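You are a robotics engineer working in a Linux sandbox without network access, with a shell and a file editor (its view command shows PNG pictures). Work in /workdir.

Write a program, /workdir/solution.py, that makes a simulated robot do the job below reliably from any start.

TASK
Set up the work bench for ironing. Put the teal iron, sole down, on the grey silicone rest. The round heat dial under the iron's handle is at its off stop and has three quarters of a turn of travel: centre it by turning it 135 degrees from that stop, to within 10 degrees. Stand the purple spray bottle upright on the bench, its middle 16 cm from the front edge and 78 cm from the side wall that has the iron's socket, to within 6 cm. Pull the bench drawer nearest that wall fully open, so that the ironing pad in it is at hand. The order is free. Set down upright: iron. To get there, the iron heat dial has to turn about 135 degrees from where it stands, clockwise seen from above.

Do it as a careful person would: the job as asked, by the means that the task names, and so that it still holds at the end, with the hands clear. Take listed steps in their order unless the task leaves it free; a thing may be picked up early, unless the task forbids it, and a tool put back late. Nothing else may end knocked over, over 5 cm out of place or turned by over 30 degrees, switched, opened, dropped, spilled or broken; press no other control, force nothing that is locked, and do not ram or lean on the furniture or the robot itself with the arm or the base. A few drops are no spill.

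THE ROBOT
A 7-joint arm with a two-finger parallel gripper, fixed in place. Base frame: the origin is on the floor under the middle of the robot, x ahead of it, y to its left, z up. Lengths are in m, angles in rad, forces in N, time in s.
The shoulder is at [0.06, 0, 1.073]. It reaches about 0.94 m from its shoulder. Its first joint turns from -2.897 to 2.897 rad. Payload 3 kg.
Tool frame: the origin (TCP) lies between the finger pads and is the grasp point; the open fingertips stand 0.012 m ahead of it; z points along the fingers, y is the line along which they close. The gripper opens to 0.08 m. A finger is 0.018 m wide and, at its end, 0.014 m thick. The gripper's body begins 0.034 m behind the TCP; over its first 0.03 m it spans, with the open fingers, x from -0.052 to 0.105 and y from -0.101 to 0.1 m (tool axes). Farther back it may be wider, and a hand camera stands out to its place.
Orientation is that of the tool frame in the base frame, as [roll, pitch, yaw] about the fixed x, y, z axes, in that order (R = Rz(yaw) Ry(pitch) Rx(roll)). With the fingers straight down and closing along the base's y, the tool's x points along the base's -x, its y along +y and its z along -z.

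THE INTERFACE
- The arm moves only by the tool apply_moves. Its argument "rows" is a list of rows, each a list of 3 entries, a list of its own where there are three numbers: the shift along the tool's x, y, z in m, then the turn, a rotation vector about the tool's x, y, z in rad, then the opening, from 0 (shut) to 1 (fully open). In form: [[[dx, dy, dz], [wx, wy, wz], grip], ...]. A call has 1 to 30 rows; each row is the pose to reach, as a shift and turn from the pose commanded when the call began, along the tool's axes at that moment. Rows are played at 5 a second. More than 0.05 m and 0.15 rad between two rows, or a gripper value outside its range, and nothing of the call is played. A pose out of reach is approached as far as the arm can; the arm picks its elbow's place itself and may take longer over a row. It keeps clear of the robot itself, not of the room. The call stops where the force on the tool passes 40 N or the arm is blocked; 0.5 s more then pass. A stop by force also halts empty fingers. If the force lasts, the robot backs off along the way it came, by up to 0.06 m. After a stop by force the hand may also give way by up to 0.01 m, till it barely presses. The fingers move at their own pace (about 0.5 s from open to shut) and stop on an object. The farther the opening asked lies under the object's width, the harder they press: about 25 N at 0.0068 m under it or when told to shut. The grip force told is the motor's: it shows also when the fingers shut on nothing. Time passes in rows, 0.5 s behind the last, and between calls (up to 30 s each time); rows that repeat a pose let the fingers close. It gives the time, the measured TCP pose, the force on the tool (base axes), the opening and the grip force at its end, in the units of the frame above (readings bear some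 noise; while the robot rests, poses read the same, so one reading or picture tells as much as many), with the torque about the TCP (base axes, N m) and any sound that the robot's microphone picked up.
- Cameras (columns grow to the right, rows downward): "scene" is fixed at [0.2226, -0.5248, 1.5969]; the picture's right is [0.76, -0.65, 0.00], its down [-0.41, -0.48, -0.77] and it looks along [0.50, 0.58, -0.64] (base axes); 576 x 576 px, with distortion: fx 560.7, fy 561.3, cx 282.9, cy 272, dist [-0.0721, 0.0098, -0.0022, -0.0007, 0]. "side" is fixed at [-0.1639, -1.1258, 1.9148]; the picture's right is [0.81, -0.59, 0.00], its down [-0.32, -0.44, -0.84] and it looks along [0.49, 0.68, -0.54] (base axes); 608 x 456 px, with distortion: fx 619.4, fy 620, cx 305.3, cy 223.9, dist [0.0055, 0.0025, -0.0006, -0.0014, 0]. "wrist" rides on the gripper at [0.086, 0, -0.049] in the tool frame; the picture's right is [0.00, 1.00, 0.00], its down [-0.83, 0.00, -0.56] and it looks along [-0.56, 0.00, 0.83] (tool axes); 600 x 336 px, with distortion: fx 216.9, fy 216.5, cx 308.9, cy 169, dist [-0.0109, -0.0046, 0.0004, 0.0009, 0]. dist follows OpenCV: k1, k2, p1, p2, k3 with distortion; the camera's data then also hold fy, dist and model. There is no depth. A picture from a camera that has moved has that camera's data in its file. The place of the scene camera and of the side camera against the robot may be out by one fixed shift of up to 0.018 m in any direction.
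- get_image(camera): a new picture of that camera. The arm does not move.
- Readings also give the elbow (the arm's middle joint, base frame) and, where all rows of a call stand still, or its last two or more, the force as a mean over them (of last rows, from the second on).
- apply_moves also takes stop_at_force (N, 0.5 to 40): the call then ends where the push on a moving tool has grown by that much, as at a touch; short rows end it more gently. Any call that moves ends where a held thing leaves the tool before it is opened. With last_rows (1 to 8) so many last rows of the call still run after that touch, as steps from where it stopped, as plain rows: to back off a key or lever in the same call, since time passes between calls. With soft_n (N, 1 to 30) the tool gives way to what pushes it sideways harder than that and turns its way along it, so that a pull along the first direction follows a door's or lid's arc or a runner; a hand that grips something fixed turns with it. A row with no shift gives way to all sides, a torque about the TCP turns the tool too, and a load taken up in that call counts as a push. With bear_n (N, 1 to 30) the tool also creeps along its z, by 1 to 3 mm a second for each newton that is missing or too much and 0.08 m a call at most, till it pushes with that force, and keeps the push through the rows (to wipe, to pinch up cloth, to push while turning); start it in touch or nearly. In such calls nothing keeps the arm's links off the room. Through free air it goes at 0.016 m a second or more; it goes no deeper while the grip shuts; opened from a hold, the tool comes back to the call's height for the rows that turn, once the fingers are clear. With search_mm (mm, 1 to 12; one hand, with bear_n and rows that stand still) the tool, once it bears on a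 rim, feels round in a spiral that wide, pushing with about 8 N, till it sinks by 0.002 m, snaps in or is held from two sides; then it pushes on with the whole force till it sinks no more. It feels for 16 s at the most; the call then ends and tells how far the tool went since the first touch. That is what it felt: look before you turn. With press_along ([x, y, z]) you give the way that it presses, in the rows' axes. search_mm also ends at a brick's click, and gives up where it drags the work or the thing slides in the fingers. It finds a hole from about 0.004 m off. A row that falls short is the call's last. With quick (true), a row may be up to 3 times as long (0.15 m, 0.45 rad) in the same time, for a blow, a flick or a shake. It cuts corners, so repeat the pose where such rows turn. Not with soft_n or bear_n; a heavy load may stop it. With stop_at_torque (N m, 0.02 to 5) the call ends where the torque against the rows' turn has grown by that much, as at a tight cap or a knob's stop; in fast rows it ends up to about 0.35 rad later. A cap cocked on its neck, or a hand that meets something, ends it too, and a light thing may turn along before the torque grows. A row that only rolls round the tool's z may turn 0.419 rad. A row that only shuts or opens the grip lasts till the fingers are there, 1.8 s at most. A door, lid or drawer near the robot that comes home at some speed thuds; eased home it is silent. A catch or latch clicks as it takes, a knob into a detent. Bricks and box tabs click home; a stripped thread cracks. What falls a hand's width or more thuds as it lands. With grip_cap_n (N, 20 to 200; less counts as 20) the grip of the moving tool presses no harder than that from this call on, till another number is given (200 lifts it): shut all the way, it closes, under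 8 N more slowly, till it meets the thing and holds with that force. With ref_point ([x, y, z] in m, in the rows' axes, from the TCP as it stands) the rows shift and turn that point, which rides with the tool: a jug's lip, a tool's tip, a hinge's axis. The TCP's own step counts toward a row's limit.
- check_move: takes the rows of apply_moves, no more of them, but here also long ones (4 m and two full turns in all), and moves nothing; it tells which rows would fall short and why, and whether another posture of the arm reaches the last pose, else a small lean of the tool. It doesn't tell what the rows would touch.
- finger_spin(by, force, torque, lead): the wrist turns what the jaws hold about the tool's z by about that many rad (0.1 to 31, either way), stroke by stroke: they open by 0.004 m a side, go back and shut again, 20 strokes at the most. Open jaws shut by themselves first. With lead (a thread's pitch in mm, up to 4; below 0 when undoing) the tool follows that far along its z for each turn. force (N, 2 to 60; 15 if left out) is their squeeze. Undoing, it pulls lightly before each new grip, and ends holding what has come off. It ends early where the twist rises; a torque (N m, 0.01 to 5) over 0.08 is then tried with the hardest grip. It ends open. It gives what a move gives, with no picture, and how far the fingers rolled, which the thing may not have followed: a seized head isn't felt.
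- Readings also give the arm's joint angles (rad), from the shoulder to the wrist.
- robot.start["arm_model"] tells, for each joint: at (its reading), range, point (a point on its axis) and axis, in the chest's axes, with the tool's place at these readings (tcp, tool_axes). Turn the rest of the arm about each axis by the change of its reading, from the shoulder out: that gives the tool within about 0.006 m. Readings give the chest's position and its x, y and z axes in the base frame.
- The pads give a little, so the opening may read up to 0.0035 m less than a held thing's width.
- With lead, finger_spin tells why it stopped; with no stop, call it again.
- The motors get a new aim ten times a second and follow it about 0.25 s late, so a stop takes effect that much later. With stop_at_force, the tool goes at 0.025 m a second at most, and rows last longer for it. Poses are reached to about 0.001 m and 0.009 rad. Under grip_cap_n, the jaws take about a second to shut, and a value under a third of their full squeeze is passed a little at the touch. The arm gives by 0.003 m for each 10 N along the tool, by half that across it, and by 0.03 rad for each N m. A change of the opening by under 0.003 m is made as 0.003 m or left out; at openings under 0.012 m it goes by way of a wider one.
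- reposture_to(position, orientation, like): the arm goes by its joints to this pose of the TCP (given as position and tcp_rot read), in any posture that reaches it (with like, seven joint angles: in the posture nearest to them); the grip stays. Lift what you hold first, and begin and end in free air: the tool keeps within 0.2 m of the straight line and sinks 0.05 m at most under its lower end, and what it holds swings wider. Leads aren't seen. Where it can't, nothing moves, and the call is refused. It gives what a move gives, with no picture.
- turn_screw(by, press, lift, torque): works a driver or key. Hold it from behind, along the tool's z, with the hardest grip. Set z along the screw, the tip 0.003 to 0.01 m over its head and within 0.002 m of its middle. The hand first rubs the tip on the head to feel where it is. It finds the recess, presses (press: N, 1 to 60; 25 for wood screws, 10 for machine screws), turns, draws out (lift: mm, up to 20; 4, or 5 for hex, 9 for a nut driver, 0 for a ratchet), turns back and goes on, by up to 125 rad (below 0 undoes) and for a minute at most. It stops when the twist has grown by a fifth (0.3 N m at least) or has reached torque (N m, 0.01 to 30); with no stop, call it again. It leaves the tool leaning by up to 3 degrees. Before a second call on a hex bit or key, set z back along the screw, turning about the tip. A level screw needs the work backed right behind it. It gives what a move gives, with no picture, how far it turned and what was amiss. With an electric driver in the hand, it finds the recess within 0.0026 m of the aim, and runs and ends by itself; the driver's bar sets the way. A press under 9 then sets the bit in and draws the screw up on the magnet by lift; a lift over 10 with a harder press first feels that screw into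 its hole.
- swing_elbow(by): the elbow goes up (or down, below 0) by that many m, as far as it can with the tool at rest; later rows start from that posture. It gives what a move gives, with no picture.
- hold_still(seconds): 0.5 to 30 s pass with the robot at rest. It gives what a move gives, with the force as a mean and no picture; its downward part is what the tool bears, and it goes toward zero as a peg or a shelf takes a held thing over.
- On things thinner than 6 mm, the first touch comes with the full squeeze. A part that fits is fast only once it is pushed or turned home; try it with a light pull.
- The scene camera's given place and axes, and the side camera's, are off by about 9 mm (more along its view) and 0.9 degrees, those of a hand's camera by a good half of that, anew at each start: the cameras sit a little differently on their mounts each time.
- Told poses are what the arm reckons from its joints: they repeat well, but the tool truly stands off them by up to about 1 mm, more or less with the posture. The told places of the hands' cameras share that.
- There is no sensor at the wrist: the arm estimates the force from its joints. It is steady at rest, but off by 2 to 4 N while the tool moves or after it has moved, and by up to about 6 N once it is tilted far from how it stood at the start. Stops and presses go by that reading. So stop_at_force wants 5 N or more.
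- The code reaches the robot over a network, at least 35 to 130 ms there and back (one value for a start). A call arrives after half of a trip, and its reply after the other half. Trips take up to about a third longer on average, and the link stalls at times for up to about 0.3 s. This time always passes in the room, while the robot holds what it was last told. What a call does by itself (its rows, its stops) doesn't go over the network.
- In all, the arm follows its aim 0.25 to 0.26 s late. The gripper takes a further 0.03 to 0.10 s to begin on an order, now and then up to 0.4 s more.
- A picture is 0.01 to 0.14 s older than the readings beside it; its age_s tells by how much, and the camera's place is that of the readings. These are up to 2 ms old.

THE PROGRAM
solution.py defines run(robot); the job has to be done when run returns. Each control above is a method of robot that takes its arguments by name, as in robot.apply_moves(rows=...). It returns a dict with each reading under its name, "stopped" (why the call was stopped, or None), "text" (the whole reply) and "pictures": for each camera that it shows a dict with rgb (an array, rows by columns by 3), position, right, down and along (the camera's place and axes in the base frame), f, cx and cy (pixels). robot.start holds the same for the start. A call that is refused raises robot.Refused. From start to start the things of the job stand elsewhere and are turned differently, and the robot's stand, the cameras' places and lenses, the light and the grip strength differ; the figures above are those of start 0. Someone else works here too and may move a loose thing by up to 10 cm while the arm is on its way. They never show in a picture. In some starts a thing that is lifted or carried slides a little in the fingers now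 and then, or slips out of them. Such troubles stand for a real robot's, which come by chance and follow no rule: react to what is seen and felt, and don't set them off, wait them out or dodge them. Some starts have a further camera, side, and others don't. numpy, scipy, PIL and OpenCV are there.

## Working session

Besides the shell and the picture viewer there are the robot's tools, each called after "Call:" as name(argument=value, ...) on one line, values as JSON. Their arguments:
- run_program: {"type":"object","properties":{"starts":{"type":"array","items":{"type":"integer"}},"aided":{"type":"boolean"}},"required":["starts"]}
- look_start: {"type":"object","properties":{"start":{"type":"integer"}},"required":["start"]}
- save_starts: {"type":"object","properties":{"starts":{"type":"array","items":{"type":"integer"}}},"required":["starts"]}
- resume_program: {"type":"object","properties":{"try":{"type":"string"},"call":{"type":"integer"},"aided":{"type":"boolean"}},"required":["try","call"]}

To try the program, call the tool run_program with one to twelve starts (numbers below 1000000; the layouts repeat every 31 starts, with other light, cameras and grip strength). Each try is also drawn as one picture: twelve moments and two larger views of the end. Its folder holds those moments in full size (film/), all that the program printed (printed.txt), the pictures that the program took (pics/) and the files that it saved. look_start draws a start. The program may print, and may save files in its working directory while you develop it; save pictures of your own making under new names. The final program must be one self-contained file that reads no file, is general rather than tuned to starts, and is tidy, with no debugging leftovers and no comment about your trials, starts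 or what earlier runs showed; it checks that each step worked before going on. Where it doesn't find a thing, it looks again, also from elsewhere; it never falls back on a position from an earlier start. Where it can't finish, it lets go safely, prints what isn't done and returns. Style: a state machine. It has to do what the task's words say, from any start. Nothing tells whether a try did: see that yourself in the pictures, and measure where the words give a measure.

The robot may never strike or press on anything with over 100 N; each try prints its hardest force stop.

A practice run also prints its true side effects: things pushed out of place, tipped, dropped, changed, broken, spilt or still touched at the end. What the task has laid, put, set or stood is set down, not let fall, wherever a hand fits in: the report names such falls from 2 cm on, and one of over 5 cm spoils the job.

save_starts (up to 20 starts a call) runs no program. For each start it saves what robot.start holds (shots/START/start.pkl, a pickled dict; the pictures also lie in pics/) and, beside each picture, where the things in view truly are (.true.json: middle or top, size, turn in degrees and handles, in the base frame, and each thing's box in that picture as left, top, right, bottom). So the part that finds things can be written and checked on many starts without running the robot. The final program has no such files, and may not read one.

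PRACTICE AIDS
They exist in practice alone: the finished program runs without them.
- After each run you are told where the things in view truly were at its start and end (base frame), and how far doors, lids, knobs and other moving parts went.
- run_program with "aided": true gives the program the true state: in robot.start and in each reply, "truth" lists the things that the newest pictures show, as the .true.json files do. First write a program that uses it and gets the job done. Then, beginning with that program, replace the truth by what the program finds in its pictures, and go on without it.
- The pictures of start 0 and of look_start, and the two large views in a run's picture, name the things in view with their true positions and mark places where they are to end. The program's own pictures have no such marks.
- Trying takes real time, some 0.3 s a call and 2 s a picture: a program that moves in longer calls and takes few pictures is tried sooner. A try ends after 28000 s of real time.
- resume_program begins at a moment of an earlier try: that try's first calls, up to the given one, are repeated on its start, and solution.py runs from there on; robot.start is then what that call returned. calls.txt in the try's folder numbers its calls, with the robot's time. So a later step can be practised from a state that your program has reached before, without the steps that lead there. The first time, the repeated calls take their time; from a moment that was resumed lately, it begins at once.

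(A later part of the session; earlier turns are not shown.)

Call:
run_program(starts=[221,233,243,5,195,157,11,12,15,69])

```text
start 221: the program ran to its end; ended at 229 s after 128 calls; force stops 0; side effects: none; picture: runs/026_start221/film.png
truly, at the start (base frame, m): iron middle [0.806, -0.086, 0.836], turned 14.0 degrees; silicone iron rest middle [0.601, -0.247, 0.766], turned 45.0 degrees; iron heat dial middle [0.82, -0.082, 0.839], turned to 0.0 degrees (shut 0.0, open 270.0); small spray bottle middle [0.41, -0.327, 0.872], turned -160.0 degrees; work bench top [0.467, -0.636, 0.76], turned 45.0 degrees; left bench drawer middle [0.598, -0.127, 0.632], slid to 0.0 (shut 0.0, open 0.33); small spray bottle trigger middle [0.439, -0.317, 0.94], turned to -0.0 degrees (shut 0.0, open 20.0)
truly, at the end (base frame, m): iron middle [0.598, -0.246, 0.841], turned -45.0 degrees; silicone iron rest middle [0.601, -0.247, 0.766], turned 45.0 degrees; iron heat dial middle [0.608, -0.257, 0.845], turned to 132.1 degrees (shut 0.0, open 270.0); small spray bottle middle [0.26, -0.423, 0.872], turned -165.0 degrees; work bench top [0.467, -0.636, 0.76], turned 45.0 degrees; left bench drawer middle [0.437, 0.035, 0.632], slid to 0.2282 (shut 0.0, open 0.33); bench light switch rocker middle [0.724, 0.187, 1.243], turned to 7.0 degrees (shut -7.0, open 7.0); iron cord middle [0.796, -0.099, 0.927]; iron plug middle [0.904, 0.013, 1.3], turned -45.0 degrees
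truly, parts that move: iron heat dial turns from 0 (shut) to 270 (open) degrees: 0 at the start, 0 to 132.1 on the way, 132.1 at the end; left bench drawer slides from 0 (shut) to 330 (open) mm: 0 at the start, 0 to 228.3 on the way, 228.2 at the end; small spray bottle trigger turns from 0 (shut) to 20 (open) degrees: -0 at the start, -0 to -0 on the way, -0 at the end; bench light switch rocker turns from -7 (shut) to 7 (open) degrees: 7 at the start, 7 to 7 on the way, 7 at the end; middle bench drawer slides from 0 (shut) to 330 (open) mm: 0 at the start, 0 to 0 on the way, 0 at the end; door handle turns from 0 (shut) to 40 (open) degrees: -0 at the start, -0 to -0 on the way, -0 at the end
Not done: the drawer fully open (it stands 23 of 33 cm out, where its front meets the stand of the robot).
[1, 1, 2, 2, 3, 2, 1]

start 233: the program ran to its end; ended at 315 s after 189 calls; force stops 0; side effects: none; picture: runs/026_start233/film.png
truly, at the start (base frame, m): iron middle [0.814, -0.318, 0.836], turned -157.0 degrees; silicone iron rest middle [0.601, -0.46, 0.766], turned 45.0 degrees; iron heat dial middle [0.801, -0.324, 0.839], turned to 0.0 degrees (shut 0.0, open 270.0); small spray bottle middle [0.461, -0.547, 0.872], turned -59.0 degrees; work bench top [0.467, -0.849, 0.76], turned 45.0 degrees; left bench drawer middle [0.598, -0.339, 0.632], slid to 0.0 (shut 0.0, open 0.33); small spray bottle trigger middle [0.445, -0.521, 0.94], turned to -0.0 degrees (shut 0.0, open 20.0)
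truly, at the end (base frame, m): iron middle [0.602, -0.454, 0.841], turned 134.0 degrees; silicone iron rest middle [0.601, -0.459, 0.766], turned 45.0 degrees; iron heat dial middle [0.592, -0.444, 0.845], turned to 137.9 degrees (shut 0.0, open 270.0); small spray bottle middle [0.254, -0.628, 0.872], turned -65.0 degrees; work bench top [0.467, -0.849, 0.76], turned 45.0 degrees; left bench drawer middle [0.392, -0.133, 0.632], slid to 0.2916 (shut 0.0, open 0.33); iron cord middle [0.736, -0.234, 0.923]; bench light switch rocker middle [0.724, -0.025, 1.243], turned to 7.0 degrees (shut -7.0, open 7.0)
truly, parts that move: iron heat dial turns from 0 (shut) to 270 (open) degrees: 0 at the start, 0 to 138.8 on the way, 137.9 at the end; left bench drawer slides from 0 (shut) to 330 (open) mm: 0 at the start, 0 to 292.1 on the way, 291.6 at the end; small spray bottle trigger turns from 0 (shut) to 20 (open) degrees: -0 at the start, -0 to -0 on the way, -0 at the end; bench light switch rocker turns from -7 (shut) to 7 (open) degrees: 7 at the start, 7 to 7 on the way, 7 at the end; middle bench drawer slides from 0 (shut) to 330 (open) mm: 0 at the start, 0 to 0 on the way, 0 at the end; door handle turns from 0 (shut) to 40 (open) degrees: -0 at the start, -0 to -0 on the way, -0 at the end; room door turns from 0 (shut) to 90 (open) degrees: 0 at the start, 0 to 0 on the way, 0 at the end
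drawer: the bar of the drawer is not to be seen
drawer: the bar of the drawer is not to be seen
Not done: the drawer fully open (it stands 29 of 33 cm out, where its front meets the stand of the robot).
[1, 1, 2, 2, 4, 5, 1]

start 243: the program ran to its end; ended at 207 s after 117 calls; force stops 0; side effects: none; picture: runs/026_start243/film.png
truly, at the start (base frame, m): iron middle [0.696, 0.506, 0.836], turned -90.0 degrees; silicone iron rest middle [0.7, 0.25, 0.766], turned 90.0 degrees; iron heat dial middle [0.696, 0.491, 0.839], turned to 0.0 degrees (shut 0.0, open 270.0); small spray bottle middle [0.671, -0.016, 0.872], turned 111.0 degrees; work bench top [0.88, -0.12, 0.76], turned 90.0 degrees; left bench drawer middle [0.612, 0.333, 0.632], slid to 0.0 (shut 0.0, open 0.33); bench light switch rocker middle [0.48, 0.645, 1.243], turned to 7.0 degrees (shut -7.0, open 7.0); door handle middle [0.093, 0.682, 1.0], turned to -0.0 degrees (shut 0.0, open 40.0)
truly, at the end (base frame, m): iron middle [0.705, 0.252, 0.841], turned 180.0 degrees; silicone iron rest middle [0.7, 0.25, 0.766], turned 90.0 degrees; iron heat dial middle [0.69, 0.252, 0.845], turned to 138.7 degrees (shut 0.0, open 270.0); small spray bottle middle [0.587, -0.124, 0.872], turned 111.0 degrees; work bench top [0.88, -0.12, 0.76], turned 90.0 degrees; left bench drawer middle [0.328, 0.333, 0.632], slid to 0.2847 (shut 0.0, open 0.33); iron cord middle [0.692, 0.396, 0.98]; bench light switch rocker middle [0.48, 0.645, 1.243], turned to 7.0 degrees (shut -7.0, open 7.0); iron plug middle [0.73, 0.648, 1.3], turned 0.0 degrees
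truly, parts that move: iron heat dial turns from 0 (shut) to 270 (open) degrees: 0 at the start, 0 to 138.7 on the way, 138.7 at the end; left bench drawer slides from 0 (shut) to 330 (open) mm: 0 at the start, 0 to 284.9 on the way, 284.7 at the end; bench light switch rocker turns from -7 (shut) to 7 (open) degrees: 7 at the start, 7 to 7 on the way, 7 at the end; door handle turns from 0 (shut) to 40 (open) degrees: -0 at the start, -0 to -0 on the way, -0 at the end; small spray bottle trigger turns from 0 (shut) to 20 (open) degrees: -0 at the start, -0 to -0 on the way, -0 at the end; middle bench drawer slides from 0 (shut) to 330 (open) mm: 0 at the start, 0 to 0 on the way, 0 at the end; room door turns from 0 (shut) to 90 (open) degrees: 0 at the start, 0 to 0 on the way, 0 at the end
Not done: the drawer fully open (it stands 28 of 33 cm out, where its front meets the stand of the robot).
[1, 1, 2, 2, 2, 2, 1]

start 5: the program ran to its end; ended at 280 s after 155 calls; force stops 0; side effects: none; picture: runs/026_start5/film.png
truly, at the start (base frame, m): iron middle [0.916, -0.055, 0.836], turned -173.0 degrees; silicone iron rest middle [0.713, -0.321, 0.766], turned 42.0 degrees; iron heat dial middle [0.901, -0.057, 0.839], turned to 0.0 degrees (shut 0.0, open 270.0); small spray bottle middle [0.465, -0.351, 0.872], turned -4.0 degrees; work bench top [0.608, -0.637, 0.76], turned 45.0 degrees; left bench drawer middle [0.739, -0.127, 0.632], slid to 0.0 (shut 0.0, open 0.33)
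truly, at the end (base frame, m): iron middle [0.715, -0.321, 0.841], turned 131.0 degrees; silicone iron rest middle [0.713, -0.321, 0.766], turned 42.0 degrees; iron heat dial middle [0.705, -0.31, 0.845], turned to 134.2 degrees (shut 0.0, open 270.0); small spray bottle middle [0.393, -0.424, 0.872], turned -9.0 degrees; work bench top [0.608, -0.637, 0.76], turned 45.0 degrees; left bench drawer middle [0.506, 0.107, 0.632], slid to 0.33 (shut 0.0, open 0.33); iron cord middle [0.855, -0.062, 0.929]; bench light switch rocker middle [0.866, 0.187, 1.243], turned to 7.0 degrees (shut -7.0, open 7.0); iron plug middle [1.045, 0.013, 1.3], turned -45.0 degrees
truly, parts that move: iron heat dial turns from 0 (shut) to 270 (open) degrees: 0 at the start, 0 to 134.2 on the way, 134.2 at the end; left bench drawer slides from 0 (shut) to 330 (open) mm: 0 at the start, 0 to 330 on the way, 330 at the end; small spray bottle trigger turns from 0 (shut) to 20 (open) degrees: -0 at the start, -0 to -0 on the way, -0 at the end; bench light switch rocker turns from -7 (shut) to 7 (open) degrees: 7 at the start, 7 to 7 on the way, 7 at the end; middle bench drawer slides from 0 (shut) to 330 (open) mm: 0 at the start, 0 to 0 on the way, 0 at the end; door handle turns from 0 (shut) to 40 (open) degrees: -0 at the start, -0 to -0 on the way, -0 at the end
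iron: the iron slipped or caught on the way
The bench is set up for ironing.
[1, 1, 2, 3, 3, 2, 1]

start 195: the program ran to its end; ended at 203 s after 116 calls; force stops 0; side effects: none; picture: runs/026_start195/film.png
truly, at the start (base frame, m): iron middle [0.631, 0.599, 0.836], turned -178.0 degrees; silicone iron rest middle [0.607, 0.303, 0.766], turned -90.0 degrees; iron heat dial middle [0.616, 0.599, 0.839], turned to 0.0 degrees (shut 0.0, open 270.0); small spray bottle middle [0.509, 0.143, 0.872], turned -179.0 degrees; work bench top [0.78, -0.02, 0.76], turned 90.0 degrees; left bench drawer middle [0.512, 0.434, 0.632], slid to 0.0 (shut 0.0, open 0.33); small spray bottle trigger middle [0.54, 0.144, 0.94], turned to -0.0 degrees (shut 0.0, open 20.0)
truly, at the end (base frame, m): iron middle [0.606, 0.304, 0.841], turned -180.0 degrees; silicone iron rest middle [0.607, 0.303, 0.766], turned -90.0 degrees; iron heat dial middle [0.592, 0.303, 0.845], turned to 130.1 degrees (shut 0.0, open 270.0); small spray bottle middle [0.487, -0.031, 0.872], turned 179.0 degrees; work bench top [0.78, -0.02, 0.76], turned 90.0 degrees; left bench drawer middle [0.328, 0.433, 0.632], slid to 0.1847 (shut 0.0, open 0.33); iron cord middle [0.489, 0.558, 0.948]; bench light switch rocker middle [0.38, 0.745, 1.243], turned to 7.0 degrees (shut -7.0, open 7.0); iron plug middle [0.63, 0.748, 1.3], turned 0.0 degrees
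truly, parts that move: iron heat dial turns from 0 (shut) to 270 (open) degrees: 0 at the start, 0 to 130.1 on the way, 130.1 at the end; left bench drawer slides from 0 (shut) to 330 (open) mm: 0 at the start, 0 to 184.8 on the way, 184.7 at the end; small spray bottle trigger turns from 0 (shut) to 20 (open) degrees: -0 at the start, -0 to -0 on the way, -0 at the end; bench light switch rocker turns from -7 (shut) to 7 (open) degrees: 7 at the start, 7 to 7 on the way, 7 at the end; door handle turns from 0 (shut) to 40 (open) degrees: -0 at the start, -0 to -0 on the way, -0 at the end
Not done: the drawer fully open (it stands 19 of 33 cm out, where its front meets the stand of the robot).
[1, 1, 2, 2, 2, 2, 1]

start 157: the program ran to its end; ended at 216 s after 119 calls; force stops 0; side effects: none; picture: runs/026_start157/film.png
truly, at the start (base frame, m): iron middle [0.764, 0.466, 0.836], turned 13.0 degrees; silicone iron rest middle [0.812, 0.259, 0.766], turned -99.0 degrees; iron heat dial middle [0.778, 0.47, 0.839], turned to 0.0 degrees (shut 0.0, open 270.0); small spray bottle middle [0.716, 0.023, 0.872], turned 56.0 degrees; work bench top [0.98, -0.12, 0.76], turned 90.0 degrees; left bench drawer middle [0.712, 0.334, 0.632], slid to 0.0 (shut 0.0, open 0.33); door handle middle [0.193, 0.682, 1.0], turned to -0.0 degrees (shut 0.0, open 40.0); room door middle [-0.129, 0.68, 1.018], turned to 0.0 degrees (shut 0.0, open 90.0)
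truly, at the end (base frame, m): iron middle [0.808, 0.262, 0.841], turned -9.0 degrees; silicone iron rest middle [0.812, 0.259, 0.766], turned -99.0 degrees; iron heat dial middle [0.823, 0.26, 0.845], turned to 133.5 degrees (shut 0.0, open 270.0); small spray bottle middle [0.675, -0.133, 0.872], turned 55.0 degrees; work bench top [0.98, -0.12, 0.76], turned 90.0 degrees; left bench drawer middle [0.382, 0.333, 0.632], slid to 0.33 (shut 0.0, open 0.33); bench light switch rocker middle [0.58, 0.645, 1.243], turned to 7.0 degrees (shut -7.0, open 7.0); iron plug middle [0.83, 0.648, 1.3], turned 0.0 degrees; iron cord middle [0.919, 0.464, 0.934]
truly, parts that move: iron heat dial turns from 0 (shut) to 270 (open) degrees: 0 at the start, 0 to 133.5 on the way, 133.5 at the end; left bench drawer slides from 0 (shut) to 330 (open) mm: 0 at the start, 0 to 330 on the way, 330 at the end; door handle turns from 0 (shut) to 40 (open) degrees: -0 at the start, -0 to -0 on the way, -0 at the end; room door turns from 0 (shut) to 90 (open) degrees: 0 at the start, 0 to 0 on the way, 0 at the end; bench light switch rocker turns from -7 (shut) to 7 (open) degrees: 7 at the start, 7 to 7 on the way, 7 at the end; small spray bottle trigger turns from 0 (shut) to 20 (open) degrees: -0 at the start, -0 to -0 on the way, -0 at the end; middle bench drawer slides from 0 (shut) to 330 (open) mm: 0 at the start, 0 to 0 on the way, 0 at the end
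The bench is set up for ironing.
[1, 1, 2, 2, 2, 2, 1]

start 11: the program ran to its end; ended at 257 s after 142 calls; force stops 0; side effects: none; picture: runs/026_start11/film.png
truly, at the start (base frame, m): iron middle [0.841, -0.135, 0.836], turned -55.0 degrees; silicone iron rest middle [0.685, -0.371, 0.766], turned 138.0 degrees; iron heat dial middle [0.849, -0.147, 0.839], turned to 0.0 degrees (shut 0.0, open 270.0); small spray bottle middle [0.422, -0.506, 0.872], turned -30.0 degrees; work bench top [0.537, -0.707, 0.76], turned 45.0 degrees; left bench drawer middle [0.669, -0.198, 0.632], slid to 0.0 (shut 0.0, open 0.33); small spray bottle trigger middle [0.396, -0.491, 0.94], turned to -0.0 degrees (shut 0.0, open 20.0)
truly, at the end (base frame, m): iron middle [0.687, -0.373, 0.841], turned 47.0 degrees; silicone iron rest middle [0.685, -0.372, 0.766], turned 138.0 degrees; iron heat dial middle [0.697, -0.362, 0.845], turned to 136.9 degrees (shut 0.0, open 270.0); small spray bottle middle [0.31, -0.488, 0.872], turned -29.0 degrees; work bench top [0.537, -0.707, 0.76], turned 45.0 degrees; left bench drawer middle [0.437, 0.035, 0.632], slid to 0.3282 (shut 0.0, open 0.33); bench light switch rocker middle [0.795, 0.116, 1.243], turned to 7.0 degrees (shut -7.0, open 7.0); iron plug middle [0.974, -0.058, 1.3], turned -45.0 degrees; iron cord middle [0.941, -0.108, 0.917]
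truly, parts that move: iron heat dial turns from 0 (shut) to 270 (open) degrees: 0 at the start, 0 to 136.9 on the way, 136.9 at the end; left bench drawer slides from 0 (shut) to 330 (open) mm: 0 at the start, 0 to 328.4 on the way, 328.2 at the end; small spray bottle trigger turns from 0 (shut) to 20 (open) degrees: -0 at the start, -0 to -0 on the way, -0 at the end; bench light switch rocker turns from -7 (shut) to 7 (open) degrees: 7 at the start, 7 to 7 on the way, 7 at the end; middle bench drawer slides from 0 (shut) to 330 (open) mm: 0 at the start, 0 to 0 on the way, 0 at the end; latch bolt slides from 0 (shut) to 14 (open) mm: -0 at the start, -0 to -0 on the way, -0 at the end; door handle turns from 0 (shut) to 40 (open) degrees: -0 at the start, -0 to -0 on the way, -0 at the end; room door turns from 0 (shut) to 90 (open) degrees: 0 at the start, 0 to 0 on the way, 0 at the end
The bench is set up for ironing.
[1, 1, 2, 2, 3, 2, 1]

start 12: the program ran to its end; ended at 274 s after 155 calls; force stops 0; side effects: none; picture: runs/026_start12/film.png
truly, at the start (base frame, m): iron middle [0.82, -0.081, 0.836], turned -19.0 degrees; silicone iron rest middle [0.646, -0.345, 0.766], turned 129.0 degrees; iron heat dial middle [0.834, -0.086, 0.839], turned to 0.0 degrees (shut 0.0, open 270.0); small spray bottle middle [0.421, -0.448, 0.872], turned -52.0 degrees; work bench top [0.537, -0.636, 0.76], turned 45.0 degrees; left bench drawer middle [0.669, -0.127, 0.632], slid to 0.0 (shut 0.0, open 0.33); small spray bottle trigger middle [0.402, -0.424, 0.94], turned to -0.0 degrees (shut 0.0, open 20.0)
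truly, at the end (base frame, m): iron middle [0.647, -0.348, 0.842], turned 39.0 degrees; silicone iron rest middle [0.646, -0.345, 0.766], turned 129.0 degrees; iron heat dial middle [0.659, -0.338, 0.845], turned to 130.1 degrees (shut 0.0, open 270.0); small spray bottle middle [0.317, -0.423, 0.872], turned -52.0 degrees; work bench top [0.537, -0.636, 0.76], turned 45.0 degrees; left bench drawer middle [0.437, 0.105, 0.632], slid to 0.3282 (shut 0.0, open 0.33); iron cord middle [0.842, -0.05, 0.934]; bench light switch rocker middle [0.795, 0.187, 1.243], turned to 7.0 degrees (shut -7.0, open 7.0)
truly, parts that move: iron heat dial turns from 0 (shut) to 270 (open) degrees: 0 at the start, 0 to 130.1 on the way, 130.1 at the end; left bench drawer slides from 0 (shut) to 330 (open) mm: 0 at the start, 0 to 328.2 on the way, 328.2 at the end; small spray bottle trigger turns from 0 (shut) to 20 (open) degrees: -0 at the start, -0 to -0 on the way, -0 at the end; bench light switch rocker turns from -7 (shut) to 7 (open) degrees: 7 at the start, 7 to 7 on the way, 7 at the end; middle bench drawer slides from 0 (shut) to 330 (open) mm: 0 at the start, 0 to 0 on the way, 0 at the end; door handle turns from 0 (shut) to 40 (open) degrees: -0 at the start, -0 to -0 on the way, -0 at the end
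iron: the iron slipped or caught on the way
The bench is set up for ironing.
[1, 1, 2, 3, 2, 2, 1]

start 15: the program ran to its end; ended at 213 s after 121 calls; force stops 0; side effects: none; picture: runs/026_start15/film.png
truly, at the start (base frame, m): iron middle [0.846, -0.038, 0.836], turned -100.0 degrees; silicone iron rest middle [0.672, -0.248, 0.766], turned 45.0 degrees; iron heat dial middle [0.844, -0.052, 0.839], turned to 0.0 degrees (shut 0.0, open 270.0); small spray bottle middle [0.501, -0.336, 0.872], turned 136.0 degrees; work bench top [0.537, -0.637, 0.76], turned 45.0 degrees; left bench drawer middle [0.669, -0.127, 0.632], slid to 0.0 (shut 0.0, open 0.33); small spray bottle trigger middle [0.523, -0.357, 0.94], turned to -0.0 degrees (shut 0.0, open 20.0)
truly, at the end (base frame, m): iron middle [0.672, -0.247, 0.842], turned -45.0 degrees; silicone iron rest middle [0.672, -0.247, 0.766], turned 45.0 degrees; iron heat dial middle [0.682, -0.257, 0.845], turned to 138.0 degrees (shut 0.0, open 270.0); small spray bottle middle [0.323, -0.431, 0.872], turned 132.0 degrees; work bench top [0.537, -0.637, 0.76], turned 45.0 degrees; left bench drawer middle [0.437, 0.105, 0.632], slid to 0.3282 (shut 0.0, open 0.33); bench light switch rocker middle [0.795, 0.187, 1.243], turned to 7.0 degrees (shut -7.0, open 7.0); iron plug middle [0.974, 0.013, 1.3], turned -45.0 degrees; iron cord middle [0.915, -0.158, 0.927]
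truly, parts that move: iron heat dial turns from 0 (shut) to 270 (open) degrees: 0 at the start, 0 to 138 on the way, 138 at the end; left bench drawer slides from 0 (shut) to 330 (open) mm: 0 at the start, 0 to 328.5 on the way, 328.2 at the end; small spray bottle trigger turns from 0 (shut) to 20 (open) degrees: -0 at the start, -0 to -0 on the way, -0 at the end; bench light switch rocker turns from -7 (shut) to 7 (open) degrees: 7 at the start, 7 to 7 on the way, 7 at the end; middle bench drawer slides from 0 (shut) to 330 (open) mm: 0 at the start, 0 to 0 on the way, 0 at the end; door handle turns from 0 (shut) to 40 (open) degrees: -0 at the start, -0 to -0 on the way, -0 at the end
The bench is set up for ironing.
[1, 1, 2, 2, 2, 2, 1]

start 69: the program ran to its end; ended at 350 s after 195 calls; force stops 1, the hardest at 40 N; side effects: none; picture: runs/026_start69/film.png
truly, at the start (base frame, m): iron middle [0.878, 0.329, 0.836], turned -69.0 degrees; silicone iron rest middle [0.9, 0.05, 0.766], turned 90.0 degrees; iron heat dial middle [0.883, 0.315, 0.839], turned to 0.0 degrees (shut 0.0, open 270.0); small spray bottle middle [0.816, -0.089, 0.872], turned 43.0 degrees; work bench top [1.08, -0.32, 0.76], turned 90.0 degrees; left bench drawer middle [0.812, 0.134, 0.632], slid to 0.0 (shut 0.0, open 0.33); latch bolt middle [0.392, 0.482, 1.0], slid to -0.0 (shut 0.0, open 0.014); door handle middle [0.293, 0.482, 1.0], turned to -0.0 degrees (shut 0.0, open 40.0); bench light switch rocker middle [0.68, 0.445, 1.243], turned to 7.0 degrees (shut -7.0, open 7.0)
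truly, at the end (base frame, m): iron middle [0.893, 0.045, 0.841], turned 174.0 degrees; silicone iron rest middle [0.9, 0.051, 0.766], turned 90.0 degrees; iron heat dial middle [0.878, 0.046, 0.845], turned to 134.9 degrees (shut 0.0, open 270.0); small spray bottle middle [0.779, -0.323, 0.872], turned 37.0 degrees; work bench top [1.08, -0.32, 0.76], turned 90.0 degrees; left bench drawer middle [0.482, 0.134, 0.632], slid to 0.33 (shut 0.0, open 0.33); iron cord middle [0.862, 0.194, 0.982]; bench light switch rocker middle [0.68, 0.445, 1.243], turned to 7.0 degrees (shut -7.0, open 7.0); iron plug middle [0.93, 0.448, 1.3], turned 0.0 degrees
truly, parts that move: iron heat dial turns from 0 (shut) to 270 (open) degrees: 0 at the start, 0 to 134.9 on the way, 134.9 at the end; left bench drawer slides from 0 (shut) to 330 (open) mm: 0 at the start, 0 to 330 on the way, 330 at the end; latch bolt slides from 0 (shut) to 14 (open) mm: -0 at the start, -0 to -0 on the way, -0 at the end; door handle turns from 0 (shut) to 40 (open) degrees: -0 at the start, -0 to -0 on the way, -0 at the end; bench light switch rocker turns from -7 (shut) to 7 (open) degrees: 7 at the start, 7 to 7 on the way, 7 at the end; small spray bottle trigger turns from 0 (shut) to 20 (open) degrees: -0 at the start, -0 to -0 on the way, -0 at the end; middle bench drawer slides from 0 (shut) to 330 (open) mm: 0 at the start, 0 to 0 on the way, 0 at the end
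iron: the iron slipped or caught on the way
iron: the iron slipped or caught on the way
The bench is set up for ironing.
[1, 1, 2, 4, 3, 3, 1]
```

```bash
cd /workdir; sed -n '/== iron 1/,$p' runs/026_start69/out.txt | grep -v route | cut -c1-200
```

```text
  48.2 == iron 1
  55.8   pic 8
  60.2   pic 9
  60.2   seen iron (0.256 -0.139 0.000 111.5) 49 bottle (0.163 -0.787 0.000 -148.6) 26 rest (0.278 -0.420 0.000 -0.2) 189
  69.3   pic 10
  74.5   pic 11
  74.5   seen iron (0.258 -0.141 0.000 111.3) 112 rest (0.276 -0.424 0.000 -0.2) 30
  74.5   plan [-0.571  0.435 -0.521 -0.131 -0.033  0.031]
  88.4   pic 12
  88.4   agree 0.45
  88.4   agree 0.36
  88.4   agree 0.80
  88.4   agree 0.54
  90.0   grip 0.07 0.0699
  93.4   move {'step': 0.005, 'stop_at_force': 8} (0.270 -0.172 0.128 -64.9) F [-0.3, -0.4, 0.4] w 0.0699  
  95.0   grip 0 0.0294
  97.2   move {'step': 0.008} (0.271 -0.172 0.159 -65.2) F [-0.4, -0.3, -12.6] w 0.0294  
 100.7   move {'step': 0.012, 'twist': 0.06} (0.258 -0.271 0.175 -102.6) F [0.2, 0.1, 0.3] w 0.0294 stopped in row 15: the force on the tool passed its limit at 40 N (the 
 104.2   move {'step': 0.002, 'stop_at_force': 9} (0.259 -0.272 0.156 -102.6) F [0.6, 0.4, 1.6] w 0.0 stopped in row 14: the force on the tool changed by as much as was ask 
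 105.8   grip 0.07 0.0687
 107.2   move {'step': 0.02} (0.221 -0.270 0.215 -102.7) F [0.1, 0.9, 0.0] w 0.0701  
 107.2   RECOVER the iron slipped or caught on the way | time: 107.2 position: [0.8415, 0.1992, 0.9751] tcp_rot: [-2.609, 0.12, -1.791] contact_force: [0.1, 0.9, 0.0] ft_torque: [0.02, 0.19, 0.13] gri
 107.2 == iron 2
 112.8   grip 0.08 0.08
 112.8   pic 13
 116.5   pic 14
 116.5   seen iron (0.200 -0.253 0.000 72.9) 17 bottle (0.165 -0.787 0.000 -146.0) 20 rest (0.278 -0.420 0.000 -0.1) 164
 122.5   pic 15
 127.0   pic 16
 127.0   seen iron (0.209 -0.226 0.000 72.9) 94 rest (0.278 -0.421 0.000 0.4) 77
 127.0   plan [ 0.334  0.453 -0.031 -0.117 -0.029  0.05 ]
 137.5   pic 17
 137.5   agree 0.47
 137.5   agree 0.31
 137.5   agree 0.71
 137.5   agree 0.49
 139.1   grip 0.07 0.0699
 142.7   move {'step': 0.005, 'stop_at_force': 8} (0.201 -0.254 0.128 -107.1) F [-0.4, 0.6, -0.3] w 0.0699  
 144.3   grip 0 0.0294
 145.9   move {'step': 0.008} (0.200 -0.253 0.160 -107.0) F [0.6, -0.1, -14.1] w 0.0294  
 147.8   move {'step': 0.012, 'twist': 0.06} (0.214 -0.314 0.163 -128.9) F [0.5, 0.2, -0.8] w 0.0 stopped in row 8: the held thing left the tool; the commanded pose is  
 149.4   grip 0.07 0.0699
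 150.8   move {'step': 0.02} (0.207 -0.319 0.232 -128.9) F [1.0, 0.7, -1.4] w 0.0699  
 150.8   RECOVER the iron slipped or caught on the way | time: 150.8 position: [0.8276, 0.1506, 0.9916] tcp_rot: [-3.113, 0.12, -2.248] contact_force: [1.0, 0.7, -1.4] ft_torque: [0.03, 0.38, 0.16] gr
 150.8 == iron 3
 156.7   grip 0.08 0.0798
 156.7   pic 18
 160.3   pic 19
 160.3   seen rest (0.278 -0.420 0.000 0.1) 123
 169.5   pic 20
 176.1   pic 21
 176.1   seen iron (0.194 -0.244 0.000 51.0) 24 rest (0.279 -0.420 0.000 -0.1) 111
 176.1   plan [ 0.262  0.689  0.049 -0.124 -0.028  0.134]
 180.3   pic 22
 180.3   agree 0.87
 180.3   agree 0.48
 180.3   agree 0.59
 180.3   agree 0.56
 181.9   grip 0.07 0.0699
 185.5   move {'step': 0.005, 'stop_at_force': 8} (0.177 -0.266 0.128 -129.3) F [0.1, -0.2, -0.1] w 0.0699  
 187.1   grip 0 0.0298
 189.2   move {'step': 0.008} (0.176 -0.265 0.159 -129.3) F [-0.1, -0.1, -14.1] w 0.0296  
 194.6   move {'step': 0.012, 'twist': 0.06} (0.250 -0.420 0.166 -180.0) F [1.3, 1.1, -12.7] w 0.0296  
 198.7   move {'step': 0.002, 'stop_at_force': 9} (0.250 -0.421 0.133 -180.0) F [-0.2, 0.1, -7.2] w 0.0296  
 200.6   grip 0.07 0.0693
 202.0   move {'step': 0.02} (0.240 -0.423 0.201 179.8) F [-1.6, 1.4, -3.8] w 0.0695  
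 202.0 == iron 4
 207.4   grip 0.08 0.0796
 207.4   pic 23
 211.1   pic 24
 211.1   seen iron (0.276 -0.426 0.006 1.5) 32 rest (0.278 -0.418 0.000 -0.1) 81
 211.1 == dial 1
 211.1   plan [ 1.77   0.766 -0.318]
 217.1   pic 25
 217.1   seen iron (0.279 -0.425 0.006 -2.5) 32 rest (0.278 -0.419 0.000 -0.2) 48
 217.1   pointer 356.0
 221.0   grip 0 0.0
 228.9   move {'step': 0.01} (0.260 -0.462 0.108 -110.7) F [1.1, 0.8, 2.0] w 0.0  
 230.7   move {'step': 0.002, 'stop_at_force': 6} (0.262 -0.457 0.103 -110.7) F [1.2, -0.3, 2.1] w 0.0 stopped in row 6: the force on the tool changed by as much as was aske 
 233.3   move {'step': 0.002, 'bear_n': 10} (0.249 -0.448 0.100 -110.6) F [4.2, -7.3, 7.6] w 0.0  
 234.3   move {} (0.244 -0.451 0.104 -110.6) F [1.8, 0.0, -0.6] w 0.0  
 235.6   move {'step': 0.01} (0.260 -0.462 0.108 -110.6) F [1.2, 0.2, -0.8] w 0.0  
 238.2   move {'step': 0.002, 'stop_at_force': 6} (0.264 -0.454 0.100 -110.6) F [0.5, -2.0, 0.0] w 0.0 stopped in row 10: the force on the tool changed by as much as was ask 
 240.8   move {'step': 0.002, 'bear_n': 10} (0.249 -0.449 0.100 -110.6) F [0.4, -8.2, 6.3] w 0.0  
 242.4   move {} (0.245 -0.451 0.102 -110.6) F [1.2, 0.6, -0.5] w 0.0  
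 243.6   move {'step': 0.01} (0.260 -0.461 0.107 -110.6) F [-0.2, 0.6, 0.1] w 0.0  
 246.3   move {'step': 0.002, 'stop_at_force': 6} (0.264 -0.454 0.099 -110.6) F [-0.6, -1.0, 1.6] w 0.0 stopped in row 10: the force on the tool changed by as much as was ask 
 249.1   move {'step': 0.002, 'bear_n': 10} (0.248 -0.448 0.099 -110.5) F [3.0, -8.5, 6.6] w 0.0  
 249.9   move {} (0.243 -0.449 0.103 -110.6) F [1.1, 1.0, -0.3] w 0.0  
 251.1   move {} (0.237 -0.497 0.149 -110.6) F [1.2, 0.8, -0.8] w 0.0  
 251.1 == dial 2
 251.1   plan [ 1.154  0.769 -0.27 ]
 254.3   grip 0.08 0.08
 254.3   pic 26
 254.3   seen iron (0.272 -0.426 0.006 -5.9) 125 rest (0.278 -0.419 0.000 -0.2) 65
 254.3   pointer 90.2
 258.0   grip 0 0.0
 261.2   move {'step': 0.01} (0.252 -0.462 0.109 -111.7) F [0.3, 0.4, -0.2] w 0.0  
 264.1   move {'step': 0.002, 'stop_at_force': 6} (0.256 -0.452 0.098 -111.7) F [2.4, -0.6, 2.0] w 0.0 stopped in row 11: the force on the tool changed by as much as was ask 
 266.4   move {'step': 0.002, 'bear_n': 12} (0.242 -0.446 0.098 -111.8) F [0.5, -9.2, 9.5] w 0.0  
 267.2   move {} (0.238 -0.448 0.100 -111.7) F [2.5, 0.0, 0.0] w 0.0  
 268.4   move {} (0.228 -0.496 0.148 -111.6) F [0.7, -0.6, -0.6] w 0.0  
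 268.4 == dial 3
 268.4   plan [ 1.662  0.813 -0.189]
 272.7   grip 0.08 0.08
 272.7   pic 27
 272.7   seen iron (0.271 -0.426 0.006 -6.0) 120 rest (0.278 -0.419 0.000 -0.2) 51
 272.7   pointer 135.0
 272.7 == drawer 1
 285.0   pic 28
 285.0   drawer 2.7755575615628914e-17
 285.0   plan None
 285.0   plan [ 0.079  0.275 -0.352  0.027 -0.241  0.002]
 288.3   grip 0.035 0.0351
 297.2   move {'step': 0.004, 'stop_at_force': 10} (-0.007 -0.326 -0.105 -109.4) F [-1.0, 1.0, 0.5] w 0.0351  
 298.6   grip 0 0.0099
 305.6   move {'step': 0.02, 'stop_at_force': 30} (-0.163 -0.326 -0.105 -122.6) F [8.4, -1.0, 0.0] w 0.0099  
 307.4   grip 0.035 0.0349
 310.0   move {'step': 0.02} (-0.198 -0.302 0.054 -122.8) F [-1.0, 0.3, -0.7] w 0.0349  
 310.0 == drawer 2
 314.6   grip 0.08 0.08
 314.6   pic 29
 314.6   drawer 0.15600000000000017
 314.6   plan [-0.134 -0.29   0.026  0.091]
 316.7   grip 0 0.0
 321.4   move {'step': 0.004, 'stop_at_force': 8} (-0.078 -0.232 -0.046 172.1) F [0.6, -0.6, 0.1] w 0.0  
 328.7   move {'step': 0.02, 'stop_at_force': 30} (-0.240 -0.233 -0.046 172.2) F [11.4, -0.5, -1.0] w 0.0  
 333.0   move {'step': 0.002, 'stop_at_force': 12} (-0.269 -0.233 -0.046 172.5) F [2.4, -1.4, 0.3] w 0.0 stopped in row 19: the force on the tool changed by as much as was ask 
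 334.1   move {} (-0.258 -0.233 -0.047 172.6) F [-0.2, -0.7, -0.8] w 0.0  
 335.5   move {'step': 0.02} (-0.258 -0.233 0.033 172.6) F [0.1, 0.7, -0.6] w 0.0  
 335.5 == drawer 3
 339.6   grip 0.08 0.08
 339.6   pic 30
 339.6   drawer 0.3320000000000003
 339.6 == review 1
 347.8   pic 31
 349.5   pic 32
 349.5   seen iron (0.271 -0.410 0.006 -5.2) 53 bottle (0.166 -0.775 0.000 -142.4) 68 rest (0.280 -0.406 0.000 -0.0) 46
 349.5 end {'orient': 1, 'survey': 1, 'bottle': 2, 'iron': 4, 'dial': 3, 'drawer': 3, 'review': 1} {} [-1.4 -4.3  1.8 -3.8 -2.4  8.9]
```

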